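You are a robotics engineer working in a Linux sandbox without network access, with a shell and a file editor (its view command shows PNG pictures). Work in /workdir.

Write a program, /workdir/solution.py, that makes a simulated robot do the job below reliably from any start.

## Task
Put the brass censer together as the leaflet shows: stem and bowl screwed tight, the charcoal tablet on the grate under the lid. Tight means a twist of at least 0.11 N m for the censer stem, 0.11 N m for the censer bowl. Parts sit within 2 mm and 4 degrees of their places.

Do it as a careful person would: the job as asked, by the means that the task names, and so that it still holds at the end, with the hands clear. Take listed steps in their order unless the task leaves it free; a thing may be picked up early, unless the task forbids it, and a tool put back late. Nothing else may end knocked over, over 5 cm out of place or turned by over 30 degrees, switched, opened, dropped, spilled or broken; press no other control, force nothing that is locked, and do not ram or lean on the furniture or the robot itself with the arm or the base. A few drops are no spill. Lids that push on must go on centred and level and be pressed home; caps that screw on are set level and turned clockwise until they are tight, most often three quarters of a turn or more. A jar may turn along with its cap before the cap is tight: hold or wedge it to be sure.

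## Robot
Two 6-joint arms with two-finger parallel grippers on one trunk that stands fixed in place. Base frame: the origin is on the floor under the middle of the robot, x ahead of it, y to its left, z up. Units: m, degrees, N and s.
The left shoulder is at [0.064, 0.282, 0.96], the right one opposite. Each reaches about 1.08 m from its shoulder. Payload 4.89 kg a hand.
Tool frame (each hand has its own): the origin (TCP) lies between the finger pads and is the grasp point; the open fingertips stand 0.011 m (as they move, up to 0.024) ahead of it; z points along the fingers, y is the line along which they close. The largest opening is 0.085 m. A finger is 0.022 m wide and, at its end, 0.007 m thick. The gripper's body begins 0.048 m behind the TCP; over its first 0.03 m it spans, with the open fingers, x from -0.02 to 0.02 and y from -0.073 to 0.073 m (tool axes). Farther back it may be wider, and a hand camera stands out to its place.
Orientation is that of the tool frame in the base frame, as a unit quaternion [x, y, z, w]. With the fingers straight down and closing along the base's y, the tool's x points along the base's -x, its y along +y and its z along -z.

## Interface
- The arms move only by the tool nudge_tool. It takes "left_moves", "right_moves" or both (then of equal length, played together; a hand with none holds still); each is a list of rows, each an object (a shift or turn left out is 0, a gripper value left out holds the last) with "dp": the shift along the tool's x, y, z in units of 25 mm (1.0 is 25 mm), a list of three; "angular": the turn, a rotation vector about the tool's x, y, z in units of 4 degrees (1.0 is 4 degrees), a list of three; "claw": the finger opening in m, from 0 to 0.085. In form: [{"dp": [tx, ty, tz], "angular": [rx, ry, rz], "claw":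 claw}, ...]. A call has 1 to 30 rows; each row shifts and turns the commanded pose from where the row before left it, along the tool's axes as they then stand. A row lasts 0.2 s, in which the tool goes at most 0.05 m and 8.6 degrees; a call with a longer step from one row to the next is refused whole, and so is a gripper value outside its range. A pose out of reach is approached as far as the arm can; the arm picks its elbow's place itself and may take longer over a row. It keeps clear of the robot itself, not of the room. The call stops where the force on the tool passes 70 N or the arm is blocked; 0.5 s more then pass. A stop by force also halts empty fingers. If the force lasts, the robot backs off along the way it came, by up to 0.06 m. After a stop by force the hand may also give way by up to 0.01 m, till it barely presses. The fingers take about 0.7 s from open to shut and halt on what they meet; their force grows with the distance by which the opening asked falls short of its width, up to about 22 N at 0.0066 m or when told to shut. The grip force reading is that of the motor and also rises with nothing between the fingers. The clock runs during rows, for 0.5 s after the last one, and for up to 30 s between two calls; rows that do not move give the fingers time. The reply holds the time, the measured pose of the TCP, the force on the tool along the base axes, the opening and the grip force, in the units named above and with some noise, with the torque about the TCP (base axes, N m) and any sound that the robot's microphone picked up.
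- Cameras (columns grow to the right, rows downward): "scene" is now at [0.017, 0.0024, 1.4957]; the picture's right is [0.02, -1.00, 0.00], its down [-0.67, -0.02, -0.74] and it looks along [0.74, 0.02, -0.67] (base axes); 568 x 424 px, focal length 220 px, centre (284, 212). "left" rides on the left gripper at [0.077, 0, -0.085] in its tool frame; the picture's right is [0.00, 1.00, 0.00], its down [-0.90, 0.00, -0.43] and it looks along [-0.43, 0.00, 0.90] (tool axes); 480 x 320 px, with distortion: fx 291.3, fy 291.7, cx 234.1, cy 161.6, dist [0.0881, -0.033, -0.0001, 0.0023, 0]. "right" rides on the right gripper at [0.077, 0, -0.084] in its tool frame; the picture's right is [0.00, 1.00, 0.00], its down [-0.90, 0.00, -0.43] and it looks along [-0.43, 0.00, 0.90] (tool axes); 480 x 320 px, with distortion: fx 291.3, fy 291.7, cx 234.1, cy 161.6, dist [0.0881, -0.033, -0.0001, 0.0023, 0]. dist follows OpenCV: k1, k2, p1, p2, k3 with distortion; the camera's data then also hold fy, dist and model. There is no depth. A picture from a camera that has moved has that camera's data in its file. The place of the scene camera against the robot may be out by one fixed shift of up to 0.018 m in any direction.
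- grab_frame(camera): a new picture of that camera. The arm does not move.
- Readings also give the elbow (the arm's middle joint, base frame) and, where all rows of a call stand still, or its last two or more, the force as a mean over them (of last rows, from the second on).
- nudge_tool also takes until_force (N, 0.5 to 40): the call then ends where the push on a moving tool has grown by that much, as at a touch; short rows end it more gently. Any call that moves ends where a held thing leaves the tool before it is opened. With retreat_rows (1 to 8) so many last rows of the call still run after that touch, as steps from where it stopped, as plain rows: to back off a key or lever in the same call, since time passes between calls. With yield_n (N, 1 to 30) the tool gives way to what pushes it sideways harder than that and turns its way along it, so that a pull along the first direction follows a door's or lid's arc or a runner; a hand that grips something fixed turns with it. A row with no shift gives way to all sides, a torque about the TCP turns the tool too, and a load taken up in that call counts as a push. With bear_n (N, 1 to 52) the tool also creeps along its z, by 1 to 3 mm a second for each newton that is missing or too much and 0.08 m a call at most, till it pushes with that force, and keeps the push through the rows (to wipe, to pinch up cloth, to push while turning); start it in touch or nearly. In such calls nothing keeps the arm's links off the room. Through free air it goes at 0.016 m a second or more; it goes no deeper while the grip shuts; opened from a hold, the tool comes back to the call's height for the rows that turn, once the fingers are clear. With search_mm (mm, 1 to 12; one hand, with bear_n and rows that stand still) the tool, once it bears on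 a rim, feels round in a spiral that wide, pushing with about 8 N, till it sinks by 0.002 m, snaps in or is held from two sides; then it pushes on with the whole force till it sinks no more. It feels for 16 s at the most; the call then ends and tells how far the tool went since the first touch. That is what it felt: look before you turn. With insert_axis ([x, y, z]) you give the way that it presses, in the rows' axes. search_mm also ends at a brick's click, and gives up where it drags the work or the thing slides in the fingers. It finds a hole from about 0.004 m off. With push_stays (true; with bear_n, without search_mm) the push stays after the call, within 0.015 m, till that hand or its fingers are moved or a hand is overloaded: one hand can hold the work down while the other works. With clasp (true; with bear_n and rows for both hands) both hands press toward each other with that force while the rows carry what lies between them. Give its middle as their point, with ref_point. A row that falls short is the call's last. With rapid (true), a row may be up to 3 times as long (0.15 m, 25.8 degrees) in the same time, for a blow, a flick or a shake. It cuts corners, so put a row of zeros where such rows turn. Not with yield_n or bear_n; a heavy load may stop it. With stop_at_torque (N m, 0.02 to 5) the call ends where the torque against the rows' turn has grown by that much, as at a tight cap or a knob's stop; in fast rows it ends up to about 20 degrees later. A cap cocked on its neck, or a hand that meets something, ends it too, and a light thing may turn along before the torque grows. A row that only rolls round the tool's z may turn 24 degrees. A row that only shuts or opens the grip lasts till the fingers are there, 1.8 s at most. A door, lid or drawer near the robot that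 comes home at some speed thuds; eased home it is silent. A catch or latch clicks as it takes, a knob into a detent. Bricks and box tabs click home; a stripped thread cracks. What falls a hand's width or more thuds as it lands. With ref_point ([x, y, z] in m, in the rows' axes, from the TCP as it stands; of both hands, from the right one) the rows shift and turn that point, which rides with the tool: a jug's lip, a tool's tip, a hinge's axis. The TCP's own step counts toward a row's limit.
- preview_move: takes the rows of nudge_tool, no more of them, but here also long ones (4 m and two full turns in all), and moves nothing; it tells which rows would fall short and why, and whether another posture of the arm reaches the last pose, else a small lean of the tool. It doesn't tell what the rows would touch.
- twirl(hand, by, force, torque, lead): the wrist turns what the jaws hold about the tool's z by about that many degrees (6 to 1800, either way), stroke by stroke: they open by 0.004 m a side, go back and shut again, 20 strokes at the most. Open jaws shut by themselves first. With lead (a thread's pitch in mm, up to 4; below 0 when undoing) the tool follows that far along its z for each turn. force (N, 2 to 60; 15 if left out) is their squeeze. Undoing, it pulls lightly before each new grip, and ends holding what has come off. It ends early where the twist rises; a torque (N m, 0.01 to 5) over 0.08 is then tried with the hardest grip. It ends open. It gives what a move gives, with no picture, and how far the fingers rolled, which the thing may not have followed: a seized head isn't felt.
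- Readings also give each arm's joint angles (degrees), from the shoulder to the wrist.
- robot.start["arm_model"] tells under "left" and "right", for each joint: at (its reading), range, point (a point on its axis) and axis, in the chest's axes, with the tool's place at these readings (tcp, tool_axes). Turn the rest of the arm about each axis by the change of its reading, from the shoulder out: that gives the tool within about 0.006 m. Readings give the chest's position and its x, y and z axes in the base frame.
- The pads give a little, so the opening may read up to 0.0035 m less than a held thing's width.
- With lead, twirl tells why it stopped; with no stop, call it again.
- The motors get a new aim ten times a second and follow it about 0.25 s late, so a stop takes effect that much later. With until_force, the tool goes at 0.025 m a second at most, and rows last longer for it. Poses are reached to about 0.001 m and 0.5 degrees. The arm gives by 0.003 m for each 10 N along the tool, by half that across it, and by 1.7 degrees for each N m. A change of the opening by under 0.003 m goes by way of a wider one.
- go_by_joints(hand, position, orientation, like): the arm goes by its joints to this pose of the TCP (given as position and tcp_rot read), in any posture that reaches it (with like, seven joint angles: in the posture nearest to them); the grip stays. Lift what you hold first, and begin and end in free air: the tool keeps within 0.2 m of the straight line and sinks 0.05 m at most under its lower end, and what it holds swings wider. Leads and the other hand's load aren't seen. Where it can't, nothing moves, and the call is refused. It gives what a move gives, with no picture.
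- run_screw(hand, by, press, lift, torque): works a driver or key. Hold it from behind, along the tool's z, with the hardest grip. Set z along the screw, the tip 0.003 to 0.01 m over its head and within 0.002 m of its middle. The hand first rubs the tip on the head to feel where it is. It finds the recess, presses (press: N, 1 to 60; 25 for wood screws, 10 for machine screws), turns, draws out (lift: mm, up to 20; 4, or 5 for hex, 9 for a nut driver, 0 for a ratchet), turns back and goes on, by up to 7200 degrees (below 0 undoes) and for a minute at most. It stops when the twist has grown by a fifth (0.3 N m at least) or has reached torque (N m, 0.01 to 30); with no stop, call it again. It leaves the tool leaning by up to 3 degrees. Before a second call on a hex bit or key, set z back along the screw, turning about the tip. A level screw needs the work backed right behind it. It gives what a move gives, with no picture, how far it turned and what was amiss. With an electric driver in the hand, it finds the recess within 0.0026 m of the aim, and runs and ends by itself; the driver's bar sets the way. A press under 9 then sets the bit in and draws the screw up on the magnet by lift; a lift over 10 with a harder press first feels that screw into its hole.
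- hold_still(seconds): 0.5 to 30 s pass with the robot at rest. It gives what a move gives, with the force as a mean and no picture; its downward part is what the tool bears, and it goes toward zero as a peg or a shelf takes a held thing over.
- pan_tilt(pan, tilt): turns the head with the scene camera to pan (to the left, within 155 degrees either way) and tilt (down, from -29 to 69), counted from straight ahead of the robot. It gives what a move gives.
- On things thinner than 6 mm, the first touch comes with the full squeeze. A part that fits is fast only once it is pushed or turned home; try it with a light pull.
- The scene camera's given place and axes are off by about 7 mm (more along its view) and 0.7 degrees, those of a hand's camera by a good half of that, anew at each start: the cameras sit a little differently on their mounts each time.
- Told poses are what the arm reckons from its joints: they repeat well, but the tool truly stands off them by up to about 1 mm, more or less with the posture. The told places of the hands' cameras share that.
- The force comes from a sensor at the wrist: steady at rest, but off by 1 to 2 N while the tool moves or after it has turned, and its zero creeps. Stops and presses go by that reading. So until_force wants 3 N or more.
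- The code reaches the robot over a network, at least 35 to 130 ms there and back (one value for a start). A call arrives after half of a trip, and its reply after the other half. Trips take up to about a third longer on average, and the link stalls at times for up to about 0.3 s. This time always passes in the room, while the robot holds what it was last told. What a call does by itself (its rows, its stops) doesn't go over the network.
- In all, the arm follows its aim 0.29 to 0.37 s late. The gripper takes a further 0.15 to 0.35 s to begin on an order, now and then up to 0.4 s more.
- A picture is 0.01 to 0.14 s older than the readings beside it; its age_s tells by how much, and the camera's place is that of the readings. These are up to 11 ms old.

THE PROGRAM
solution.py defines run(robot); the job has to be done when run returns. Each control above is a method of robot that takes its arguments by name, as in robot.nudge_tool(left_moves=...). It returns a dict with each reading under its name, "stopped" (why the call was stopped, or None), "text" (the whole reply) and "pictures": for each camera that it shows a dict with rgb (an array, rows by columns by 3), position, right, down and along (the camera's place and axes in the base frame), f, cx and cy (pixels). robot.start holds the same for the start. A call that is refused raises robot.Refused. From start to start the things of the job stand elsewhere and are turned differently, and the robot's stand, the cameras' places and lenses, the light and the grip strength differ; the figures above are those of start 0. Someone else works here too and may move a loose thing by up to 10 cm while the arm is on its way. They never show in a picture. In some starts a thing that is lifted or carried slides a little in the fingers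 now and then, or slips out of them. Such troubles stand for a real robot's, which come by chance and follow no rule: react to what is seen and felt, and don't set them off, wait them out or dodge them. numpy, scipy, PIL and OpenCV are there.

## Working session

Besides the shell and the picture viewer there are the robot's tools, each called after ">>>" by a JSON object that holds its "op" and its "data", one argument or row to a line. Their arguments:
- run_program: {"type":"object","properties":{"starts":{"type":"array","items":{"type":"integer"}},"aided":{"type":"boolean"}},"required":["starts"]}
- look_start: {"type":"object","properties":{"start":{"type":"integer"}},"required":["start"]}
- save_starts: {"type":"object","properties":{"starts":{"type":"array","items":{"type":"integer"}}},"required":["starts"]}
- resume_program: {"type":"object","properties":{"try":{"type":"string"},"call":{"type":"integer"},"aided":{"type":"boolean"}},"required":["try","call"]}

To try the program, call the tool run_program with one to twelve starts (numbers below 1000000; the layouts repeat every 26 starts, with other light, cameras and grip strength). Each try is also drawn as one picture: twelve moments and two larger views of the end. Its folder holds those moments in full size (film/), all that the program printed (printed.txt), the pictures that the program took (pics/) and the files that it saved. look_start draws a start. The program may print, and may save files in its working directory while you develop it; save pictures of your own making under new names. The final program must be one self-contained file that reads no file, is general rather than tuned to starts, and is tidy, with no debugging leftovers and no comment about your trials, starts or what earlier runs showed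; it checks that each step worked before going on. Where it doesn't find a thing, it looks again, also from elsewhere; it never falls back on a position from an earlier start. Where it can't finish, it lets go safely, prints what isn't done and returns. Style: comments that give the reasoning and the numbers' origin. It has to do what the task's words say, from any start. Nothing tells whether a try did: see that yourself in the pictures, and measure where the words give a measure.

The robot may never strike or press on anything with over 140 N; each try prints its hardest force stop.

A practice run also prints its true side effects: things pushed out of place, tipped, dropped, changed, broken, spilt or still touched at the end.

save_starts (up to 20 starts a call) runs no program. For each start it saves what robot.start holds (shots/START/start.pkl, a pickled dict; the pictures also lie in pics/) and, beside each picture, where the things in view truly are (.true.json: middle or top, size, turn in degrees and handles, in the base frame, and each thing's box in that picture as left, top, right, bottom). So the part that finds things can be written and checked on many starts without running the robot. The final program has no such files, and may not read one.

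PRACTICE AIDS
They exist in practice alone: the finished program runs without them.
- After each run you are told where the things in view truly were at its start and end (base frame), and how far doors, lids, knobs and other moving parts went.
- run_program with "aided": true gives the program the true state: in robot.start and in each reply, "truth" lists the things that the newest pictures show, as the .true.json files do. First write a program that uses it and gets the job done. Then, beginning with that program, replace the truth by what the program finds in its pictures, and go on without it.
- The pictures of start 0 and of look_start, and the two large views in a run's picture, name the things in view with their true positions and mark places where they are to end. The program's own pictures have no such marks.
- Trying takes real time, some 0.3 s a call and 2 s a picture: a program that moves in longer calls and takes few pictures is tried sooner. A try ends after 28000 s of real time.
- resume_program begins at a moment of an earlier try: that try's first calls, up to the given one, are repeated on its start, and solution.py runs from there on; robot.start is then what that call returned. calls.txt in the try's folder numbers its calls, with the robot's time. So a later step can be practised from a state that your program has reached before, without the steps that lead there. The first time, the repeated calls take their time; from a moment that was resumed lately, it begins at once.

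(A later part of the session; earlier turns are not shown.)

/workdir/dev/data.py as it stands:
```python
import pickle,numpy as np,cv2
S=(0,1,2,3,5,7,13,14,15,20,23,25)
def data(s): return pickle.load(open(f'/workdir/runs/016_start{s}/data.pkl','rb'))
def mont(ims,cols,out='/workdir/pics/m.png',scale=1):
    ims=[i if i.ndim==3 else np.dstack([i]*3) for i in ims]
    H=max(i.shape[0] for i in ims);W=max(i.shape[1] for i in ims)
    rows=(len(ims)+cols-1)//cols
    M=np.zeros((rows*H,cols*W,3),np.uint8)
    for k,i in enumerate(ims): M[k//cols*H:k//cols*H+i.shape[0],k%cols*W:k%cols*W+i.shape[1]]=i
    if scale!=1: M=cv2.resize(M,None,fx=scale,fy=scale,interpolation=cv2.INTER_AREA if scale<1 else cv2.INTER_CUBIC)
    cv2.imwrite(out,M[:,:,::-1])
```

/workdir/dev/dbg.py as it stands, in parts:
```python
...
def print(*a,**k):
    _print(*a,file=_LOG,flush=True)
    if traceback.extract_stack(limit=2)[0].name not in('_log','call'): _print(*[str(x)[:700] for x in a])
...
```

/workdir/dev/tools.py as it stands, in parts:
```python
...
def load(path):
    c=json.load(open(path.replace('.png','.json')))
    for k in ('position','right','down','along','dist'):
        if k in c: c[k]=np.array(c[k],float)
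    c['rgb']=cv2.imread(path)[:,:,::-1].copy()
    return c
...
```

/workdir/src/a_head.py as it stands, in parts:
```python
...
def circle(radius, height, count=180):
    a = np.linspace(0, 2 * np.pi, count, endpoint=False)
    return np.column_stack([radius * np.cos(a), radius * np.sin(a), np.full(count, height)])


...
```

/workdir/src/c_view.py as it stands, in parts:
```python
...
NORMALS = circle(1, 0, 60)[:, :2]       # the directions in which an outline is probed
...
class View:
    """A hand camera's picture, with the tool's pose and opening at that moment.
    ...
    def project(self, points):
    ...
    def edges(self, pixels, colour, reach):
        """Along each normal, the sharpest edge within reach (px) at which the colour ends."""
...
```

```bash
cd /workdir; cat src/c_view.py
```

```text
# ---------------------------------------------------------------------------------- seeing

NORMALS = circle(1, 0, 60)[:, :2]       # the directions in which an outline is probed


def ramp(x, zero, one):
    return np.clip((x - zero) / (one - zero), 0, 1).astype(np.float32)


def sample(image, pixels):
    pixels = pixels.astype(np.float32)
    values = cv2.remap(image, pixels.reshape(1, -1, 2), None, cv2.INTER_LINEAR)
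    return values.reshape(pixels.shape[:-1] + image.shape[2:])


def peaks(response):
    """Column of each row's maximum, refined by a parabola through its neighbours."""
    i = np.clip(response.argmax(1), 1, response.shape[1] - 2)
    a, b, c = (response[np.arange(len(i)), i + k] for k in (-1, 0, 1))
    return i + np.clip(0.5 * (a - c) / np.minimum(a - 2 * b + c, -1e-6), -1, 1)


def settle(misfit, x, scale, stiff):
    """Least squares by Gauss-Newton steps in which misfits beyond scale count ever less.

    stiff ties each unknown to zero, in units of misfit per unit of x.
    """
    for _ in range(5):
        r = misfit(x)
        slope = np.column_stack([(misfit(x + 0.01 * e) - r) / 0.01 for e in np.eye(len(x))])
        weighted = slope.T / (1 + (r / scale) ** 2)
        tie = np.square(stiff) + 1e-6
        x = x - np.linalg.solve(weighted @ slope + np.diag(tie), weighted @ r + tie * x)
    return x


class View:
    """A hand camera's picture, with the tool's pose and opening at that moment.

    mount is the camera's true place on the hand: shift (m) and turn (rad) in its own axes.
    """

    def __init__(self, picture, tcp, tool, opening, mount):
        self.picture, self.tcp, self.tool, self.opening = picture, tcp, tool, opening
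        self.rgb = np.asarray(picture['rgb'], np.float32)
        self.lens = np.array([[picture['f'], 0, picture['cx']],
                              [0, picture.get('fy', picture['f']), picture['cy']], [0, 0, 1]])
        self.distortion = np.array(picture.get('dist', np.zeros(5)), float)
        self.remount(mount)
        self.sort_colours()

    def aim(self, mount):
        axes = np.column_stack([self.picture[k] for k in ('right', 'down', 'along')])
        self.eye = self.picture['position'] + axes @ mount[:3]
        self.axes = axes @ turn(mount[3:])

    def remount(self, mount):
        """Set the camera's place and mark the pixels that the fingers leave clear."""
        self.aim(mount)
        clear = np.zeros(self.rgb.shape[:2], np.uint8)
        clear[1:-1, 1:-1] = 1
        for box in finger_boxes(self.opening):
            corners = np.array(list(itertools.product(*box)))
            clear[self.cover(self.tcp + corners @ self.tool.T)] = 0
        self.clear = cv2.erode(clear, np.ones((5, 5))).astype(np.float32)

    def sort_colours(self):
        """Rate each pixel from 0 to 1 for each material.

        Logarithms of colour ratios do not change in shadow, and taking off the table's own
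        (the bright, mildly warm pixels) removes the colour cast. Red/green and green/blue
        are then about (0.15, 0.9) on brass, (0.2, -0.2) on the foot and (-0.15, -0.28) on
        anything grey; each ramp has its middle about half way there, for brass sooner, as
        its highlights are paler. Tablet and floor have less than half the table's brightness.
        """
        log = np.log(cv2.GaussianBlur(self.rgb, (0, 0), 0.7) + 4)
        red, yellow, light = log[..., 0] - log[..., 1], log[..., 1] - log[..., 2], log.mean(2)
        warm = (self.rgb[..., 0] - self.rgb[..., 2]) * (yellow < 0.5) * (self.rgb.max(2) < 250)
        wood = warm >= 0.8 * np.percentile(warm, 93)
        red, yellow, self.light = (x - np.median(x[wood]) for x in (red, yellow, light))
        self.colours = {
            'brass': ramp(yellow, 0.1, 0.5),
            'red': ramp(red - 0.55 * yellow, 0.03, 0.15),
            'grey': ramp(-red - yellow, 0.08, 0.32),
            'black': ramp(-red - yellow, 0.03, 0.2) * ramp(-self.light, 0.4, 0.85)}
        self.wood = (sum(self.colours.values()) < 0.5).astype(np.float32)
        # The floor has nearly the wood's hue. By this sum it reads -0.6 at most.
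        self.bare = self.wood * (self.light + 3 * np.minimum(yellow, 0) > -0.5)
        # Level brass may mirror a lamp and bleach out: it is then bright, and less red than wood.
        glare = ramp(-red, 0.04, 0.1) * ramp(self.light, -0.05, 0.15)
        # The shaded side of a dark part shows no hue at all.
        gloom = ramp(-self.light, 1.0, 1.4)
        self.extents = {colour: np.maximum(self.colours[colour], more) for colour, more in
                        (('brass', glare), ('red', gloom), ('grey', 0), ('black', gloom))}
        # Edges are placed by a signal that mixes evenly in blurred pixels: hue times
        # brightness for the bright materials, darkness for the dark ones.
        bright = np.exp(self.light)
        self.signals = {'brass': np.maximum(yellow, 0.6 * glare) * bright,
                        'grey': (-red - yellow) * bright, 'red': -bright, 'black': -bright}

    def project(self, points):
        d = (points - self.eye) @ self.axes
        # Points far outside the picture stay outside: there the lens polynomial folds back.
        x, y = (np.clip(d[..., i] / np.maximum(d[..., 2], 1e-3), -1.3, 1.3) for i in (0, 1))
        k1, k2, p1, p2, k3 = self.distortion
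        r2 = x * x + y * y
        gain = 1 + r2 * (k1 + r2 * (k2 + r2 * k3))
        u = x * gain + 2 * p1 * x * y + p2 * (r2 + 2 * x * x)
        v = y * gain + 2 * p2 * x * y + p1 * (r2 + 2 * y * y)
        return np.stack([u, v], -1) * self.lens.diagonal()[:2] + self.lens[:2, 2]

    def point_at(self, pixel, height):
        """Where the ray through a pixel has that height."""
        xy = cv2.undistortPoints(np.array([[pixel]], float), self.lens, self.distortion)
        ray = self.axes @ np.append(xy, 1)
        return self.eye + ray * (height - self.eye[2]) / min(ray[2], -0.01)

    def cover(self, points):
        """The pixels inside the convex outline of these points."""
        hull = cv2.convexHull(np.round(self.project(points)).astype(np.int32))
        return cv2.fillConvexPoly(np.zeros(self.rgb.shape[:2], np.uint8), hull, 1) > 0

    def edges(self, pixels, colour, reach):
        """Along each normal, the sharpest edge within reach (px) at which the colour ends."""
        steps = np.arange(-reach - 2, reach + 2.1, 0.5)
        rays = pixels[:, None] + steps[:, None] * NORMALS[:, None]
        rating, signal = sample(self.extents[colour], rays), sample(self.signals[colour], rays)
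        drop = np.maximum(rating[:, :-8] - rating[:, 8:], 0) * sample(self.clear, rays)[:, 4:-4]
        best = peaks(drop * (signal[:, 3:-5] - signal[:, 5:-3]))
        found = drop[np.arange(len(best)), np.round(best).astype(int)] > 0.3
        # Blur eats into a round outline: it appears 0.45 px inside its true place.
        return pixels + (best / 2 - reach + 0.45)[:, None] * NORMALS, found

    def fit(self, part, base, stiff=1.0, reaches=(12, 5, 2.5)):
        """Shift an upright part from a guess until its outline lies on the picture's edges.

        stiff (px of misfit per mm) ties the height to the guess; the part's size in the
        picture decides the rest. Returns the middle of its underside and the share of the
        outline in sight that has an edge within 1.5 px.
        """
        def misfit(shift):
            return ((self.project(base + shift / 1000 + rim) - edge) * NORMALS).sum(1)[found]

        shift = np.zeros(3)
        for reach in reaches:
            pixels = self.project(base + shift / 1000 + part.points)
            outermost = (pixels @ NORMALS.T).argmax(0)
            rim = part.points[outermost]
            edge, found = self.edges(pixels[outermost], part.colour, reach)
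            if found.mean() < 0.35:
                return base, 0.0
            shift = settle(misfit, shift, reach / 4, [0, 0, stiff])
        in_sight = (sample(self.clear, pixels[outermost]) > 0.5) | found
        return base + shift / 1000, (abs(misfit(shift)) < 1.5).sum() / in_sight.sum()

    def likeness(self, part, base, share):
        """How well a fitted part explains the picture: near 1 if it is there, else far less."""
        inside = self.cover(base + part.points)
        core = ndimage.binary_erosion(inside, iterations=2)
        around = ndimage.binary_dilation(inside, iterations=8) & ~inside
        # The leaflet's drawings have paper round them, the real parts wood.
        if sample(self.clear, self.project(base + part.points)).mean() < 0.95 or not core.any() \
                or self.colours[part.colour][core].mean() < 0.35 or self.wood[around].mean() < 0.3:
            return 0.0
        if part is not LID:
            return share
        # From above, lid and bowl have one outline. The lid's ten holes give a ripple of
        # 0.05 or more round their ring, the bowl's reflections less than 0.03.
        light = sample(self.light, self.project(base + circle(0.021, 0.032)))
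        return share + min(3 * (abs(np.fft.rfft(light)[10]) / len(light) - 0.035), 0.2)

    def sightings(self, table):
        """The parts that stand on the table in plain sight, with their places."""
        candidates = []
        for colour, rating in self.colours.items():
            patch = ndimage.binary_propagation(rating > 0.5, mask=self.extents[colour] > 0.4)
            patch = ndimage.binary_fill_holes(patch & (self.clear > 0))
            depth = cv2.GaussianBlur(ndimage.distance_transform_edt(patch), (0, 0), 1)
            middles = np.argwhere((depth > 2.5) & (depth == ndimage.maximum_filter(depth, 15)))
            for (row, column), part in itertools.product(middles, PARTS):
                middle = self.point_at((column, row), table + part.height * 0.45)
                distance = np.linalg.norm(middle - self.eye)
                size = depth[row, column] * distance / self.lens[0, 0] / part.radius
                if part.colour == colour and distance < 0.65 and 0.3 < size < 1.7:
                    base, share = self.fit(part, np.append(middle[:2], table))
                    if share > 0.6:
                        candidates.append((self.likeness(part, base, share), part, base))
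        found, taken = {}, []
        for likeness, part, base in sorted(candidates, key=lambda c: -c[0]):
            if likeness > 0.65 and all(apart(base, at) > 0.8 * (part.radius + radius)
                                       for at, radius in taken):
                taken.append((base, part.radius))
                found.setdefault(part, base)
        return found


def find_mount(views):
    """The camera's true place on its hand, from where the open fingers appear.

    They stand beside whatever is gripped, so this makes the camera exact just there. The
    mean of several pictures blurs the room and leaves the black pads sharp.
    """
    # The edges of a pad that show against the room, as (x, y, z) of their ends in mm: the tip's
    # near and inner edge, the inner far side and the outer near side. Its corners are rounded.
    lines = np.array([[(9.7, 44.4, 8.6), (9.7, 48.9, 8.6)], [(7, 42.9, 10.6), (-7, 42.9, 10.6)],
                      [(-11.25, 42.9, 4.6), (-11.25, 42.9, -17.4)],
                      [(9.7, 50.1, 7.1), (9.7, 50.1, 3.6)]]) / 1000
    view = views[0]
    grey = np.mean([v.rgb.mean(2) for v in views], 0)
    points, outward = [], []
    for mirror, (start, end) in itertools.product(([1, 1, 1], [1, -1, 1]), lines):
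        line = view.tcp + (np.linspace(start, end, 9) * mirror) @ view.tool.T
        first, last = view.project(line[[0, -1]])
        away = first - view.project(view.tcp + view.tool[:, 1] * mirror[1] * 0.046)
        along = unit(last - first)
        points += list(line)
        outward += [unit(away - (away @ along) * along)] * len(line)
    points, outward = np.array(points), np.array(outward)

    def misfit(mount):
        view.aim(mount / 1000)
        return ((view.project(points) - edge) * outward).sum(1)

    mount = np.zeros(6)
    for reach in (30, 20, 10, 4, 3):
        view.aim(mount / 1000)
        pixels = view.project(points)
        steps = np.arange(-reach - 1, reach + 1.1, 0.5)
        level = sample(grey, pixels[:, None] + steps[:, None] * outward[:, None])
        edge = pixels + (peaks(level[:, 4:] - level[:, :-4]) / 2 - reach)[:, None] * outward
        # A turn and a shift look much alike here, so turns are tied to their usual 6 mrad.
        mount = settle(misfit, mount, reach / 3, np.repeat([0, reach / 18], 3))
    return mount / 1000 if np.percentile(abs(misfit(mount)), 80) < 0.7 else None
```

```bash
cd /workdir; cat src/d_job.py; cat dev/dbg.py dev/build.sh dev/load.py
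```

```text
# ------------------------------------------------------------------------------- the table

class Table:
    """The table's height and a map of it, from views that have the parts sighted in them."""

    CELL = 0.005

    def __init__(self, height, views, sightings):
        self.height = height
        x, y = np.mgrid[0.4:1.2:self.CELL, -0.7:0.7:self.CELL]     # all within the arms' reach
        self.cells = np.dstack([x, y, np.full_like(x, height)])
        free = np.zeros(x.shape, bool)
        for view, seen in zip(views, sightings):
            free |= np.array([sample(view.bare * view.clear, row) > 0.5
                              for row in view.project(self.cells)])
            for part, at in seen.items():       # with its shadow, which leaves when it does
                free |= apart(self.cells, at) < part.radius + 0.025
        patches, _ = ndimage.label(ndimage.binary_opening(ndimage.median_filter(free, 5),
                                                          np.ones((5, 5))))
        if not patches.any():
            raise Trouble('no table in sight')
        self.free = patches == np.bincount(patches[patches > 0]).argmax()
        self.room = ndimage.distance_transform_edt(self.free) * self.CELL
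        # What has free table before it is clutter, such as the leaflet; the rest is off the edge.
        clutter = np.maximum.accumulate(self.free) & ~self.free
        clutter = ndimage.binary_opening(clutter, np.ones((3, 3)))
        self.from_clutter = ndimage.distance_transform_edt(~clutter) * self.CELL

    def at(self, grid, points):
        """The value of one of the maps under these points."""
        index = np.round((points - self.cells[0, 0])[..., :2] / self.CELL).astype(int)
        index = np.clip(index, 0, np.array(grid.shape) - 1)
        return grid[index[..., 0], index[..., 1]]

    def front(self, y):
        """The x of the front edge; the median over a stretch of it bridges shadows."""
        near = (abs(self.cells[0, :, 1] - y) < 0.15) & self.free.any(0)
        return np.median(self.cells[self.free.argmax(0)[near], 0, 0]) if near.any() else 0.0


# --------------------------------------------------------------------------------- the job

HOVER = 0.065       # over the gripping height: the fingertips then clear the tallest part
HOLD_TILT = 70      # flat enough to leave the worker room, steep enough to clear the table
TWIST = 0.22        # N m: twice the 0.11 asked, to cover thread friction and sensor noise
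TRIES = 5


class Job:
    def __init__(self, robot):
        self.arms = [Arm(robot, 'left'), Arm(robot, 'right')]
        self.worker, self.holder = self.arms
        self.table = None
        self.places = {}        # the loose parts: where each was last seen
        self.built = []         # the parts of the censer so far
        self.site = None        # the censer's axis, at table height
        self.holding = False    # whether the holder is down at the foot

    def assemble(self):
        self.survey()
        self.share_work()
        self.insist(FOOT, self.found_censer)
        for part in PARTS[1:]:
            self.insist(part, self.add, part)

    def insist(self, part, step, *arguments):
        """Do a step; if it fails, get the hands free, find the part afresh and try again."""
        for attempt in range(TRIES):
            try:
                if attempt:
                    self.free_hands()
                return step(*arguments)
            except Trouble as trouble:
                print(f'{part.name}: {trouble}')
        raise Trouble(f'gave up on the {part.name}')

    # ---- looking

    def survey(self):
        """Photograph the table with both hands, set the cameras right and map it."""
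        views = []
        self.park(self.holder)
        for arm in self.arms:
            own = []
            for x, y, tilt in ((0.56, 0.2, 0), (0.76, 0.2, 0), (0.82, 0.15, 20),
                               (0.76, 0.05, 0), (0.66, -0.05, 0)):
                arm.move((np.array([x, y * arm.side, 1.05]), 0, tilt), opening=OPEN)
                own.append(arm.view())
                mount = find_mount(own) if len(own) >= 3 else None
                if mount is not None:
                    break
            else:
                raise Trouble(f'the {arm.name} camera does not show the fingers clearly')
            arm.mount = mount
            for view in own:
                view.remount(mount)
            views += own
            self.park(arm)
        # A usual table's height is near enough to find the parts; their sizes then correct it.
        height = 0.75
        for _ in range(2):
            sightings = [view.sightings(height) for view in views]
            levels = [view.fit(part, at, stiff=0.01)[0][2]
                      for view, seen in zip(views, sightings) for part, at in seen.items()]
            if not levels:
                raise Trouble('no part in sight')
            height = np.median(levels)
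        self.table = Table(height, views, sightings)
        for part in PARTS:
            seen = [each[part] for each in sightings if part in each]
            if seen:        # the sighting that agrees best with the others
                self.places[part] = min(seen, key=lambda at: apart(seen, at).sum())

    def look(self, arm):
        """Take a picture and note the loose parts in it; returns it and them."""
        view = arm.view()
        seen = {part: at for part, at in view.sightings(self.table.height).items()
                if part not in self.built and not (self.built and apart(at, self.site) < 0.04)}
        self.places = {part: at for part, at in self.places.items()
                       if all(apart(at, new) > 0.02 for new in seen.values())} | seen
        return view, seen

    def find(self, part):
        """Where a loose part is. If that is not known, search the table from above."""
        if part in self.places:
            return self.places[part]
        for arm in [self.worker] if self.holding else [self.worker, self.holder]:
            poses = [arm.pulled_in(np.array([x, y, self.table.height + 0.25]), 0, tilt)
                     for x, tilt in ((0.6, 0), (0.72, 0), (0.82, 15))
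                     for y in (-0.2, -0.04, 0.12, 0.28)]
            while poses:
                poses.sort(key=lambda pose: -apart(pose[0], arm.tcp))
                self.travel(arm, poses.pop(), OPEN)
                self.look(arm)
                if part in self.places:
                    return self.places[part]
        raise Trouble('not found standing on the table')

    def measure(self, view, part, guess, stiff=1.0):
        base, share = view.fit(part, guess, stiff, reaches=(16, 8, 4, 2.5))
        if share < 0.55:
            raise Trouble(f'the {part.name} is not to be seen where it should be')
        return base

    # ---- keeping clear of things

    def obstacles(self, but=None):
        """Upright cylinders (x, y, radius, top) round the parts and the holder."""
        rows = [(*at[:2], part.radius, part.height)
                for part, at in self.places.items() if part is not but]
        if self.built:
            rows.append((*self.site[:2], FOOT.radius, self.built[-1].seat + self.built[-1].height))
        if self.holding:        # fingers, linkage, body and wrist, by their distance from the TCP
            for back, radius, top in ((0.01, 0.05, 0.04), (0.06, 0.07, 0.07), (0.12, 0.05, 0.115),
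                                      (0.18, 0.05, 0.13), (0.25, 0.07, 0.19)):
                rows.append((*(self.holder.tcp - back * self.holder.tool[:, 2])[:2], radius, top))
        return np.array(rows).reshape(-1, 4) + [0, 0, 0, self.table.height]

    def clearance(self, body, pose, obstacles):
        """Least distance from the obstacles of points that ride with the tool."""
        points = pose[0] + body @ tool_axes(*pose[1:]).T
        beside = apart(points[:, None], obstacles) - obstacles[:, 2]
        return np.maximum(beside, points[:, 2:] - obstacles[:, 3]).min(initial=1)

    def park(self, arm):
        pose = np.array([0.45, 0.45 * arm.side, 1.05]), 0, 0
        if np.linalg.norm(arm.tcp - pose[0]) > 0.01:
            arm.move(arm.pulled_in(*arm.shifted(UP * max(1.0 - arm.tcp[2], 0))), pose)

    def travel(self, arm, goal, opening=None):
        """Go up, across and down to the goal, high enough to pass 12 mm clear of everything."""
        if not self.holding:        # nothing else keeps the two hands apart
            self.park(self.holder if arm is self.worker else self.worker)
        body, obstacles = hand_points(opening or arm.read('opening')), self.obstacles()
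        if arm.load:
            body = np.vstack([body, arm.grasp + circle(arm.load.radius, 0, 16) @ arm.tool])
        a, b = np.hstack(arm.pose()), np.hstack(goal)
        count = int(max(apart(a, b) / 0.03, np.linalg.norm((b - a)[3:]) / 8)) + 2
        for level in max(a[2], b[2]) + np.arange(0, 0.2, 0.015):
            way = [arm.pulled_in(np.append(stage[:2], level), *stage[3:])
                   for stage in np.linspace(a, b, count)]
            if all(self.clearance(body, pose, obstacles) > 0.012 for pose in way):
                break
        # The corners are given twice, as the arm cuts them otherwise.
        arm.move(way[0], *way, way[-1], goal, step=0.03, opening=opening)

    # ---- gripping and setting down

    def grip_pose(self, part, at, yaw, tilt):
        """The pose that has the pads' lowest corner at part.low, on the part's diameter."""
        sin, cos = abs(np.sin(np.radians(tilt))), np.cos(np.radians(tilt))
        tip = fingertip(2 * part.radius)
        back = max(tip * sin - 0.011 * cos, 0) * np.sign(tilt) * tool_axes(yaw, 0)[:, 0]
        return at + back + UP * (part.low + tip * cos + 0.011 * sin), yaw, tilt

    def hover_pose(self, pose, share=1.0):
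        """Above the pose, and behind it if it is tilted, so that the part stays in sight."""
        along = tool_axes(*pose[1:])[:, 2]
        return pose[0] + share * HOVER * (UP - along * [1, 1, 0]), *pose[1:]

    def choose_grip(self, arm, part, at, tilts=(0, 10, 20, 30, 38, 45)):
        """The best way for this arm's fingers round the part at that place: (cost, yaw, tilt).

        Tilting gains reach. The cost counts degrees of tilt, 4 for each mm that the hand's
        clearance falls short of 15 mm, and a little for a wound wrist.
        """
        body, obstacles = hand_points(self.gape(part)), self.obstacles(but=part)
        obstacles = obstacles[apart(obstacles, at) > 0.005]
        best = np.inf, 0, 0
        for tilt, wound in itertools.product(tilts, sorted(range(-120, 121, 15), key=abs)):
            cost = abs(tilt) + abs(wound) / 20
            pose = self.grip_pose(part, at, arm.heading(at) + wound, tilt)
            if cost < best[0] and arm.reaches(*pose) and arm.reaches(*self.hover_pose(pose)):
                points = pose[0] + body @ tool_axes(*pose[1:]).T
                room = min(self.table.at(self.table.from_clutter, points).min(),
                           *(self.clearance(body, self.hover_pose(pose, share), obstacles)
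                             for share in (0, 0.5)))
                best = min(best, (cost + 4000 * max(0.015 - room, 0), *pose[1:]))
        return best

    def gape(self, part):
        """An opening with 8 mm to spare on each side, and no more, for the neighbours' sake."""
        return 2 * part.radius + 0.016

    def pick(self, arm, part):
        """Grip a loose part and lift it. Someone may move it meanwhile, so look at each stage."""
        for _ in range(TRIES):
            at = self.find(part)
            cost, yaw, tilt = self.choose_grip(arm, part, at)
            if cost == np.inf:
                raise Trouble(f'out of the {arm.name} arm\'s reach')
            self.travel(arm, self.hover_pose(self.grip_pose(part, at, yaw, tilt)), self.gape(part))
            del self.places[part]
            view, seen = self.look(arm)
            if part not in seen or apart(seen[part], at) > 0.012:
                continue
            # From so near, a part's size gives the table's height to about 1 mm.
            at = self.measure(view, part, seen[part], stiff=0.5)
            self.table.height = at[2]
            if self.grip(arm, part, at):
                del self.places[part]
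                arm.move(arm.pulled_in(*arm.shifted(UP * 0.02)), step=0.01)
                return
            arm.move(self.hover_pose(arm.pose()), step=0.02)
        raise Trouble('could not be gripped')

    def grip(self, arm, part, at):
        """From above the part: lower the open fingers round it, centre them and shut them."""
        _, yaw, tilt = arm.pose()
        if arm.feel(self.grip_pose(part, at, yaw, tilt), 6, 0.005):
            return False
        view = arm.view()
        base, share = view.fit(part, at, stiff=3)
        if share < 0.55 or apart(base, at) > 0.005:
            return False
        base[2] = at[2]
        arm.move(arm.shifted(self.grip_pose(part, base, yaw, tilt)[0] - view.tcp))
        arm.claw(0)
        if not arm.grips(part):
            arm.claw(self.gape(part))
            return False
        tcp, tool = arm.measured()
        arm.load, arm.grasp = part, (base - tcp) @ tool * [1, 0, 1]     # the fingers centre it
        return True

    def held_at(self, arm):
        """Where the underside of the part in the fingers is, once it is seen not to have slid."""
        if not arm.grips(arm.load):
            raise Trouble('slipped out of the fingers')
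        view = arm.view()
        expected = view.tcp + view.tool @ arm.grasp
        base = self.measure(view, arm.load, expected)
        if np.linalg.norm(base - expected) > 0.0015:
            raise Trouble('slid in the fingers')
        return expected

    def bring(self, arm, target, yaw, gap):
        """Carry the part until its underside hangs that gap straight over the target."""
        tilt = arm.pose()[2]
        self.travel(arm, (target + gap * UP - tool_axes(yaw, tilt) @ arm.grasp, yaw, tilt))
        arm.move(arm.shifted((target - self.held_at(arm)) * [1, 1, 0]))

    def lower(self, arm, height):
        """Lower the part until it bears; returns how far over that height its underside is.

        At 5 mm/s the arm's lag adds only 3 N to the 4 N of the touch.
        """
        def over():
            tcp, tool = arm.measured()
            return (tcp + tool @ arm.grasp)[2] - height

        arm.feel(arm.shifted(-UP * (over() + 0.005)), 4, 0.001)
        return over()

    def let_go(self, arm, rise=HOVER):
        arm.claw(self.gape(arm.load))
        arm.load = None
        arm.move(arm.pulled_in(*self.hover_pose(arm.pose(), rise / HOVER)), step=0.015)

    def set_down(self, arm, target):
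        """Stand the part in the fingers on the table and see that it stands there."""
        part = arm.load
        target = np.append(target[:2], self.table.height)
        self.bring(arm, target, self.choose_grip(arm, part, target, [arm.pose()[2]])[1], 0.006)
        if self.lower(arm, target[2]) > 0.003:
            raise Trouble('met something on the way down')
        self.let_go(arm)
        if part not in self.look(arm)[1]:
            raise Trouble('does not stand where it was set down')

    # ---- arranging the table

    def elbow_room(self, points, but):
        """Distance of these points from the nearest loose part."""
        return np.min([apart(points, at) for part, at in self.places.items() if part is not but]
                      + [np.ones(points.shape[:-1])], 0)

    def spare_place(self, arm, part, near):
        """A free place close by, where this arm can set the part and the worker take it upright."""
        cells = self.table.cells[::2, ::2].reshape(-1, 3)
        # A hand round a part takes up 0.07 to each side, round the censer it needs more.
        room = np.min([self.table.at(self.table.room, cells) - 0.08, apart(cells, self.site) - 0.16,
                       self.elbow_room(cells, part) - 0.12, 0.86 - apart(cells, self.worker.root)], 0)
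        order = np.argsort(apart(cells, near) - 20 * np.minimum(room, 0))
        for cell in cells[order][room[order] > -0.04]:
            if self.choose_grip(arm, part, cell, [arm.pose()[2]])[0] < abs(arm.pose()[2]) + 30:
                return cell
        raise Trouble('there is no free place for it')

    def handier(self, part):
        """The arm that gets at a part better; the worker unless it is 15 degrees worse off."""
        at = self.find(part)
        return min(self.arms, key=lambda arm: self.choose_grip(arm, part, at)[0]
                   + 15 * (arm is self.holder))

    def fetch(self, part):
        """Move a part to where the worker can take it upright, clear of the site."""
        arm = self.worker if self.holding else self.handier(part)
        self.pick(arm, part)
        self.set_down(arm, self.spare_place(arm, part, arm.tcp))

    def share_work(self):
        """Make the arm that reaches the parts best the worker, and bring it the others."""
        for part in PARTS:
            self.insist(part, self.find, part)
        self.worker, self.holder = sorted(self.arms, key=lambda arm: sum(
            min(self.choose_grip(arm, part, self.find(part))[0], 60) for part in PARTS[1:]))
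        self.site = self.choose_site()
        for part in PARTS[1:]:
            at = self.find(part)
            if apart(at, self.site) < 0.125 or self.handier(part) is self.holder \
                    and self.choose_grip(self.worker, part, at)[0] > 35:
                self.insist(part, self.fetch, part)

    def choose_site(self):
        """A place 0.07 behind the front edge: the holder's camera hangs 0.1 behind the foot."""
        sites = [np.array([self.table.front(y) + 0.07, y, self.table.height])
                 for y in np.arange(-0.25, 0.26, 0.01)]
        sites = [site for site in sites if apart(site, self.worker.root) < 0.87
                 and self.table.at(self.table.room, site + [0.04, 0, 0]) > 0.085
                 and self.table.at(self.table.from_clutter, site) > 0.12
                 and self.holder.reaches(*self.hold_pose(site))]
        if not sites:
            raise Trouble('no place to build that both hands reach')
        return max(sites, key=lambda site: min(self.elbow_room(site, FOOT), 0.17)
                   - 0.05 * abs(site[1] - 0.05 * self.worker.side))

    # ---- holding the foot

    def hold_pose(self, site, back=0.0, up=0.0):
        """The holder's pose: pads 2.5 mm over the table, their tips just past the foot's middle."""
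        yaw = -10 * self.holder.side
        return site + (0.008 + back) * tool_axes(yaw, 0)[:, 0] + (0.0195 + up) * UP, yaw, HOLD_TILT

    def found_censer(self):
        """Stand the foot on the site and have the holder grip it."""
        self.unhold()
        self.built = []
        if apart(self.find(FOOT), self.site) > 0.006:
            self.pick(self.handier(FOOT), FOOT)
            self.site = self.choose_site()
            self.set_down(next(arm for arm in self.arms if arm.load), self.site)
        self.site = np.append(self.places.pop(FOOT)[:2], self.table.height)
        self.built = [FOOT]
        self.hold()

    def hold(self):
        """The holder comes in from the front and shuts on the foot; the worker watches."""
        holder, top = self.holder, self.built[-1]
        self.travel(holder, self.hold_pose(self.site, 0.075, 0.13), OPEN)
        self.holding = True
        if holder.feel(self.hold_pose(self.site, 0.06, 0.004), 8, 0.005):
            raise Trouble('the holder met something on its way')
        self.travel(self.worker, self.hover_pose(self.grip_pose(top, self.seat(top), 0, 0)), OPEN)
        self.sight_axis(top)
        if holder.feel(self.hold_pose(self.site), 8, 0.005):
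            raise Trouble('the holder met something on its way')
        holder.claw(0)
        if not holder.grips(FOOT):
            raise Trouble('the holder missed it')
        self.sight_axis(top)

    def unhold(self):
        if self.holding:
            self.holder.claw(OPEN)
            back = self.hold_pose(self.site, 0.06, 0.004)
            self.holder.move(back, step=0.01)
            self.park(self.worker)
            self.holder.move(self.hold_pose(self.site, 0.09, 0.13), step=0.02)
            self.holding = False

    def seat(self, part):
        return np.append(self.site[:2], self.table.height + part.seat)

    def sight_axis(self, part):
        """Take the censer's axis from its top part, as the worker sees it."""
        base = self.measure(self.look(self.worker)[0], part, self.seat(part))
        self.site = np.append(base[:2], self.table.height)

    # ---- building

    def add(self, part):
        """Take the next part to the censer and fit it."""
        worker = self.worker
        cost, _, tilt = self.choose_grip(worker, part, self.find(part))
        if cost == np.inf:
            self.unhold()
        if cost == np.inf or tilt and part in (STEM, BOWL):     # screwing needs an upright hand
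            self.fetch(part)
        if not self.holding:
            self.hold()
        self.pick(worker, part)
        if part in (STEM, BOWL):
            self.screw_on(part)
        else:
            self.lay_on(part)
        self.built.append(part)

    def lay_on(self, part):
        worker, seat = self.worker, self.seat(part)
        self.bring(worker, seat, self.choose_grip(worker, part, seat, [worker.pose()[2]])[1], 0.022)
        # Caught on a rim, it would stand 3 mm (tablet) or 6 mm too high.
        if self.lower(worker, seat[2]) > 0.002:
            raise Trouble('does not go down to its seat')
        self.let_go(worker, 0.03)
        base = self.measure(worker.view(), part, seat)
        if part is GRATE:
            self.site = np.append(base[:2], self.table.height)

    def screw_on(self, part):
        """Set the part on its stud and turn it clockwise, stroke by stroke, until it is tight."""
        worker, seat = self.worker, self.seat(part)
        # The fingers stay off the holder's side. 135 degrees are three of the stem's flutes.
        stroke = 135 if part is STEM else 120
        first = self.holder.pose()[1] + stroke / 2
        self.bring(worker, seat, first, 0.012)
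        # The stud is 7.5 mm long, and the thread, of 1 mm pitch, begins 4 mm over the seat.
        if self.lower(worker, seat[2] + 0.004) > 0.002:
            raise Trouble('does not go onto its stud')
        start = worker.tcp
        turned = 0

        def regrip():
            """Ease off, go back open, and press again with about 5 N (2 N for each mm)."""
            eased = start - UP * 0.001 * min(turned / 360, 4)
            rows = worker.rows([(eased, worker.pose()[1], 0), (eased, first, 0),
                                (eased - 0.0022 * UP, first, 0)], swing=22)
            worker.send(rows[:1] + [{'claw': 2 * part.radius + 0.011}] + rows[1:-1]
                        + [{}, {'claw': 0}] + rows[-1:])
            if not worker.grips(part):
                raise Trouble('came off its stud')

        worker.send(worker.rows([(start - 0.0022 * UP, first, 0)]))
        seated = False
        while not seated:
            if turned > 6 * 360:
                raise Trouble('its thread does not take')
            tcp, yaw, _ = worker.pose()
            left = stroke - (first - yaw)
            if left < 3:
                regrip()
                continue
            # The seat is hard and comes after four turns: the last 60 degrees go slowly.
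            fast = 4 * 360 - 60 - turned
            by, swing = (min(left, fast), 10) if fast > 3 else (left, 1.5)
            seated = worker.send(worker.rows([(tcp, yaw - by, 0)], swing=swing) + [{}],
                                 stop_at_torque=0.12)
            turned += yaw - worker.pose()[1]
        for _ in range(3):
            regrip()
            if self.tighten(part) > 0.15:
                break
        else:
            raise Trouble('does not get tight')
        self.let_go(worker, 0.03)
        self.sight_axis(part)

    def tighten(self, part):
        """Turn on in small steps up to TWIST, then open; returns the twist that it bore.

        The sensor's zero drifts with the wrist's roll, so it is read before and after.
        """
        worker = self.worker
        worker.send([{}] * 2)
        readings = [worker.read('wrist_torque')[2]]
        while readings[-1] - readings[0] < TWIST and len(readings) < 40:
            tcp, yaw, _ = worker.pose()
            worker.send(worker.rows([(tcp, yaw - 1.5, 0)]) + [{}])
            readings.append(worker.read('wrist_torque')[2])
        worker.claw(2 * part.radius + 0.011)
        return max(readings) - worker.read('wrist_torque')[2]

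    # ---- after trouble, and at the end

    def free_hands(self):
        """Put down whatever a hand still carries."""
        for arm in self.arms:
            if arm.load:
                raise RuntimeError('recovery')

    def finish(self):
        self.unhold()
        for arm in self.arms:
            self.park(arm)


def run(robot):
    job = Job(robot)
    try:
        job.assemble()
        print('The censer is together.')
    except (Trouble, robot.Refused) as trouble:
        missing = ', '.join(part.name for part in PARTS if part not in job.built)
        print(f'Stopped: {trouble}. Not fitted: {missing}.')
    job.finish()


# ---- development logging (not part of the final program)
import pickle, functools, traceback
_TN=dict(zip(PARTS,['censer foot','censer stem','censer bowl','censer grate','charcoal tablet','pierced lid']))
_LOG=open('log.txt','w'); _print=print
def print(*a,**k):
    _print(*a,file=_LOG,flush=True)
    if traceback.extract_stack(limit=2)[0].name not in('_log','call'): _print(*[str(x)[:700] for x in a])
_D=[]; _T={}; _S={'clock':0,'n':0}
def _f(x):
    if isinstance(x,Part) or isinstance(x,Arm): return x.name
    if isinstance(x,View): return 'v%d'%getattr(x,'idx',-1)
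    if isinstance(x,np.ndarray): return str(np.round(x*1000,1).tolist())
    if isinstance(x,(float,np.floating)): return '%.4g'%x
    if isinstance(x,(tuple,list)): return '('+' '.join(map(_f,x))+')'
    if isinstance(x,dict): return '{'+' '.join(_f(k)+':'+_f(v) for k,v in x.items())+'}'
    return str(x)[:150]
def _log(*a): print('%6.1f #%d'%(_S['clock'],_S['n']),*map(_f,a),flush=True)
def _wrap(cls,name,pre=False):
    if not hasattr(cls,name): return
    f=getattr(cls,name)
    @functools.wraps(f)
    def g(self,*a,**k):
        if pre: _log('>>',name,*a)
        r=f(self,*a,**k)
        if not pre: _log(name,*a,'->',r)
        return r
    setattr(cls,name,g)
for _n in('pick','fetch','set_down','hold','unhold','add','free_hands','stand_up','centre'): _wrap(Job,_n,True)
for _n in('lower','tighten','choose_site','grip','inspect'): _wrap(Job,_n)
_fit=View.fit
def fit(self,part,base,*a,**k):
    r=_fit(self,part,base,*a,**k); who=traceback.extract_stack(limit=3)
    if who[-2].name not in('sightings','<listcomp>','survey','fallen'): _log('  fit',who[0].name,who[1].name,self,part,base,'d',r[0]-base,*r[1:])
    return r
View.fit=fit
_view=Arm.view
def view(self):
    v=_view(self); v.idx=len(_D)
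    _D.append(dict({k:x for k,x in v.picture.items() if k!='rgb'},call=_S['n'],hand=self.name,tcp=(v.tcp,v.tool),opening=float(v.opening),mount=self.mount,truth=dict(_T),load=self.load and self.load.name,grasp=self.grasp,who=[s.name for s in traceback.extract_stack(limit=5)]))
    return v
Arm.view=view
class _Robot:
    def __init__(s,r): s.r=r; s.start=r.start; s.Refused=r.Refused
    def __getattr__(s,n):
        def call(**k):
            r=getattr(s.r,n)(**k); _S['n']+=1; _S['clock']=r.get('clock',_S['clock'])
            ex={a:b for a,b in r.items() if not a.startswith(('left','right','chest','head')) and a not in('text','pictures','truth','clock','arm_model') and b}
            h='left' if 'left_moves' in k else 'right'
            if n=='nudge_tool': print('      .',_S['n'],h[0],len(k[h+'_moves']),r[h+'_position'],r[h+'_joint angles'][-1],r[h+'_wrist_force'],r[h+'_wrist_torque'][2],r[h+'_opening'],r[h+'_grasp_force'])
            if ex: _log('   !',{a:str(b)[:75] for a,b in ex.items() if not a.startswith('stopped ')})
            for t in r.get('truth') or []:
                o=_T.get(t['name'])
                if t['name'] in _TN.values() and n=='grab_frame' and (not o or o['centre']!=t['centre'] or o['tilt']!=t['tilt']): _log('   truth',t['name'],str(t['centre']),t['yaw'],t['tilt'])
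                _T[t['name']]=t
            return r
        return call
_run=run
def run(robot):
    try: _run(_Robot(robot))
    except Exception: print(traceback.format_exc()[-900:])
    finally:
        pickle.dump(_D,open('data.pkl','wb')); _log('END')
#!/bin/sh
cd /workdir; cat src/[a-z]_*.py > solution.py
[ "$1" = final ] || cat dev/dbg.py "$@" >> solution.py
python -m py_compile solution.py
import glob
exec(''.join(open(f).read() for f in sorted(glob.glob('/workdir/src/[a-z]_*.py'))))
from data import *
np.set_printoptions(precision=2,suppress=True,linewidth=200)
TN=dict(zip(PARTS,['censer foot','censer stem','censer bowl','censer grate','charcoal tablet','pierced lid']))
```

```bash
cd /workdir; ls runs/017_start13 runs/017_start13/pics | head -80; cat dev/data.py dev/v7.py; head -c 1500 runs/017_start13/calls.txt
```

```text
runs/017_start13:
calls.txt
data.pkl
film
film.png
pics
printed.txt
solution.py

runs/017_start13/pics:
000_left.json
000_left.png
000_right.json
000_right.png
000_scene.json
000_scene.png
003_left.json
003_left.png
006_left.json
006_left.png
008_left.json
008_left.png
012_right.json
012_right.png
014_right.json
014_right.png
017_right.json
017_right.png
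021_right.json
021_right.png
023_right.json
023_right.png
030_right.json
030_right.png
036_right.json
036_right.png
046_right.json
046_right.png
050_right.json
050_right.png
060_right.json
060_right.png
063_right.json
063_right.png
065_right.json
065_right.png
068_right.json
068_right.png
070_right.json
070_right.png
079_right.json
079_right.png
082_right.json
082_right.png
091_right.json
091_right.png
094_right.json
094_right.png
096_right.json
096_right.png
098_right.json
098_right.png
101_right.json
101_right.png
109_right.json
109_right.png
112_right.json
112_right.png
121_right.json
121_right.png
123_right.json
123_right.png
125_right.json
125_right.png
128_right.json
128_right.png
130_right.json
130_right.png
138_right.json
138_right.png
import pickle,numpy as np,cv2
S=(0,1,2,3,5,7,13,14,15,20,23,25)
def data(s): return pickle.load(open(f'/workdir/runs/016_start{s}/data.pkl','rb'))
def mont(ims,cols,out='/workdir/pics/m.png',scale=1):
    ims=[i if i.ndim==3 else np.dstack([i]*3) for i in ims]
    H=max(i.shape[0] for i in ims);W=max(i.shape[1] for i in ims)
    rows=(len(ims)+cols-1)//cols
    M=np.zeros((rows*H,cols*W,3),np.uint8)
    for k,i in enumerate(ims): M[k//cols*H:k//cols*H+i.shape[0],k%cols*W:k%cols*W+i.shape[1]]=i
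    if scale!=1: M=cv2.resize(M,None,fx=scale,fy=scale,interpolation=cv2.INTER_AREA if scale<1 else cv2.INTER_CUBIC)
    cv2.imwrite(out,M[:,:,::-1])
from load import *
cal=pickle.load(open('cal2.pkl','rb'))[0]; ims=[]
def over(v,p,b,K=2.5,t=''):
    u=v.project(b+[0,0,p.height/2]); M=np.array([[K,0,160-K*u[0]],[0,K,160-K*u[1]]]); im=cv2.warpAffine(v.rgb.astype(np.uint8),M,(320,320),flags=cv2.INTER_CUBIC)
    px=v.project(b+p.points); px=px[(px@NORMALS.T).argmax(0)]; e,ok=v.edges(px,p.colour,4)
    for q in px: cv2.circle(im,tuple(np.round(K*q+M[:,2]).astype(int)),1,(0,255,0),-1)
    for q in e[ok]: cv2.circle(im,tuple(np.round(K*q+M[:,2]).astype(int)),1,(255,0,0),-1)
    cv2.putText(im,t,(2,12),0,.45,(0,255,0)); return im
if __name__=='__main__':
  for s in S:
    for d in data(s):
        if 'hover' not in d['tag']: continue
        v=View(d,*d['tcp'],0.0852,cal[s,d['hand']][:6]/1000)
        for p in PARTS:
            if TN[p] not in d['seen']: continue
            c=np.array([*d['truth'][TN[p]]['centre'][:2],0.74+cal[s,d['hand']][6]/1000])
            if np.linalg.norm(c-v.eye)>0.25 or sample(v.clear,v.project(c+p.points)).mean()<0.9: continue
            b,sh=v.fit(p,c,0.1)
            if sh<0.8 or abs(b[2]-c[2])>0.0015: ims.append(over(v,p,b,2.2,'%d %.2f %.1f'%(s,sh,(b[2]-c[2])*1e3)))
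  mont(ims[:18],6,'/workdir/pics/n.png')
1 1.9 s nudge_tool
2 3.9 s nudge_tool
3 4.0 s grab_frame
4 6.0 s nudge_tool
5 6.2 s grab_frame
6 7.8 s nudge_tool
7 7.9 s grab_frame
8 11.6 s nudge_tool
9 14.0 s nudge_tool
10 14.1 s grab_frame
11 16.1 s nudge_tool
12 16.3 s grab_frame
13 17.9 s nudge_tool
14 18.0 s grab_frame
15 21.7 s nudge_tool
16 32.2 s nudge_tool
17 32.3 s grab_frame
18 36.2 s nudge_tool
19 36.4 s grab_frame
20 37.6 s nudge_tool
21 39.8 s nudge_tool
22 41.2 s nudge_tool
23 45.4 s nudge_tool
24 45.5 s grab_frame
25 46.8 s nudge_tool
26 49.5 s nudge_tool
27 50.8 s nudge_tool
28 52.8 s nudge_tool
29 52.9 s grab_frame
30 58.2 s nudge_tool
31 63.4 s nudge_tool
32 69.5 s nudge_tool
33 76.3 s nudge_tool
34 77.7 s nudge_tool
35 77.8 s grab_frame
36 81.5 s nudge_tool
37 83.5 s nudge_tool
38 83.7 s grab_frame
39 85.4 s nudge_tool
40 87.7 s nudge_tool
41 92.9 s nudge_tool
42 95.2 s nudge_tool
43 98.6 s nudge_tool
44 102.6 s nudge_tool
45 102.7 s grab_frame
46 105.7 s nudge_tool
47 105.8 s grab_frame
48 108.5 s nudge_tool
49 108.7 s grab_frame
50 111.8 s nudge_tool
51 111.9 s grab_frame
52 114.7 s nudge_tool
53 114.9 s grab_frame
54 118.8 s nudge_tool
55 124.1 s nudge_tool
56 130.3 s nudge_tool
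57 137.1 s nudge_tool
58 138.4 s nudge_tool
59 138.6 s grab_frame
60 142.1 s nudge_tool
61 144.3 s nudge_tool
62 144.4 s grab_frame
63 145.9 s nudge_tool
64 148.3 s nudge_tool
65 153.4 s nudge_tool
66 155.8 s nudge_tool
67 159.2 s nudge_tool
68 163.2 s nudge_tool
69 163.3 s grab_frame
70 166.3 s nudge_tool
71 166.4 s grab_fra
```

```bash
cd /workdir/dev; cat > rv.py <<'E'
from load import *
import os
def views(run):
    d=glob.glob(f'/workdir/runs/{run}')[0]
    D=pickle.load(open(d+'/data.pkl','rb'))
    P=sorted((f for f in glob.glob(d+'/pics/*.png') if not os.path.basename(f).startswith('000_') and 'scene' not in f),key=lambda f:int(os.path.basename(f).split('_')[0]))
    if len(P)!=len(D): print('count',len(P),len(D))
    for x,p in zip(D,P): x['file']=p
    return D[:len(P)]
def mk(x):
    x['rgb']=cv2.imread(x['file'])[:,:,::-1]
    return View(x,*x['tcp'],x['opening'],x['mount'])
def over(v,p,b,K=2.5,t='',N=320):
    u=v.project(b+[0,0,p.height/2]); M=np.array([[K,0,N/2-K*u[0]],[0,K,N/2-K*u[1]]]); im=cv2.warpAffine(v.rgb.astype(np.uint8),M,(N,N),flags=cv2.INTER_CUBIC)
    px=v.project(b+p.points); px=px[(px@NORMALS.T).argmax(0)]; e,ok=v.edges(px,p.colour,4)
    for q in px: cv2.circle(im,tuple(np.round(K*q+M[:,2]).astype(int)),1,(0,255,0),-1)
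    for q in e[ok]: cv2.circle(im,tuple(np.round(K*q+M[:,2]).astype(int)),1,(255,0,0),-1)
    cv2.putText(im,t,(2,12),0,.45,(0,255,0)); return im
def lab(x,t):
    im=cv2.imread(x['file'])[:,:,::-1].copy(); cv2.putText(im,t,(2,14),0,.5,(0,255,0)); return im
E
python - <<'E'
import sys; sys.path.insert(0,'/workdir/dev')
from rv import *
ims=[]
for s in (13,14,2,5):
    D=views(f'017_start{s}')
    k=[i for i,x in enumerate(D) if 'sight_axis' in x['who']][:3]
    print(s,k)
    ims+=[lab(D[i],f'{s} v{i}') for i in k]
mont(ims[:12],3)
E
```

```text
13 [10, 11, 17]
14 [10, 11, 18]
2 [10, 11]
5 [10, 11, 15]
```

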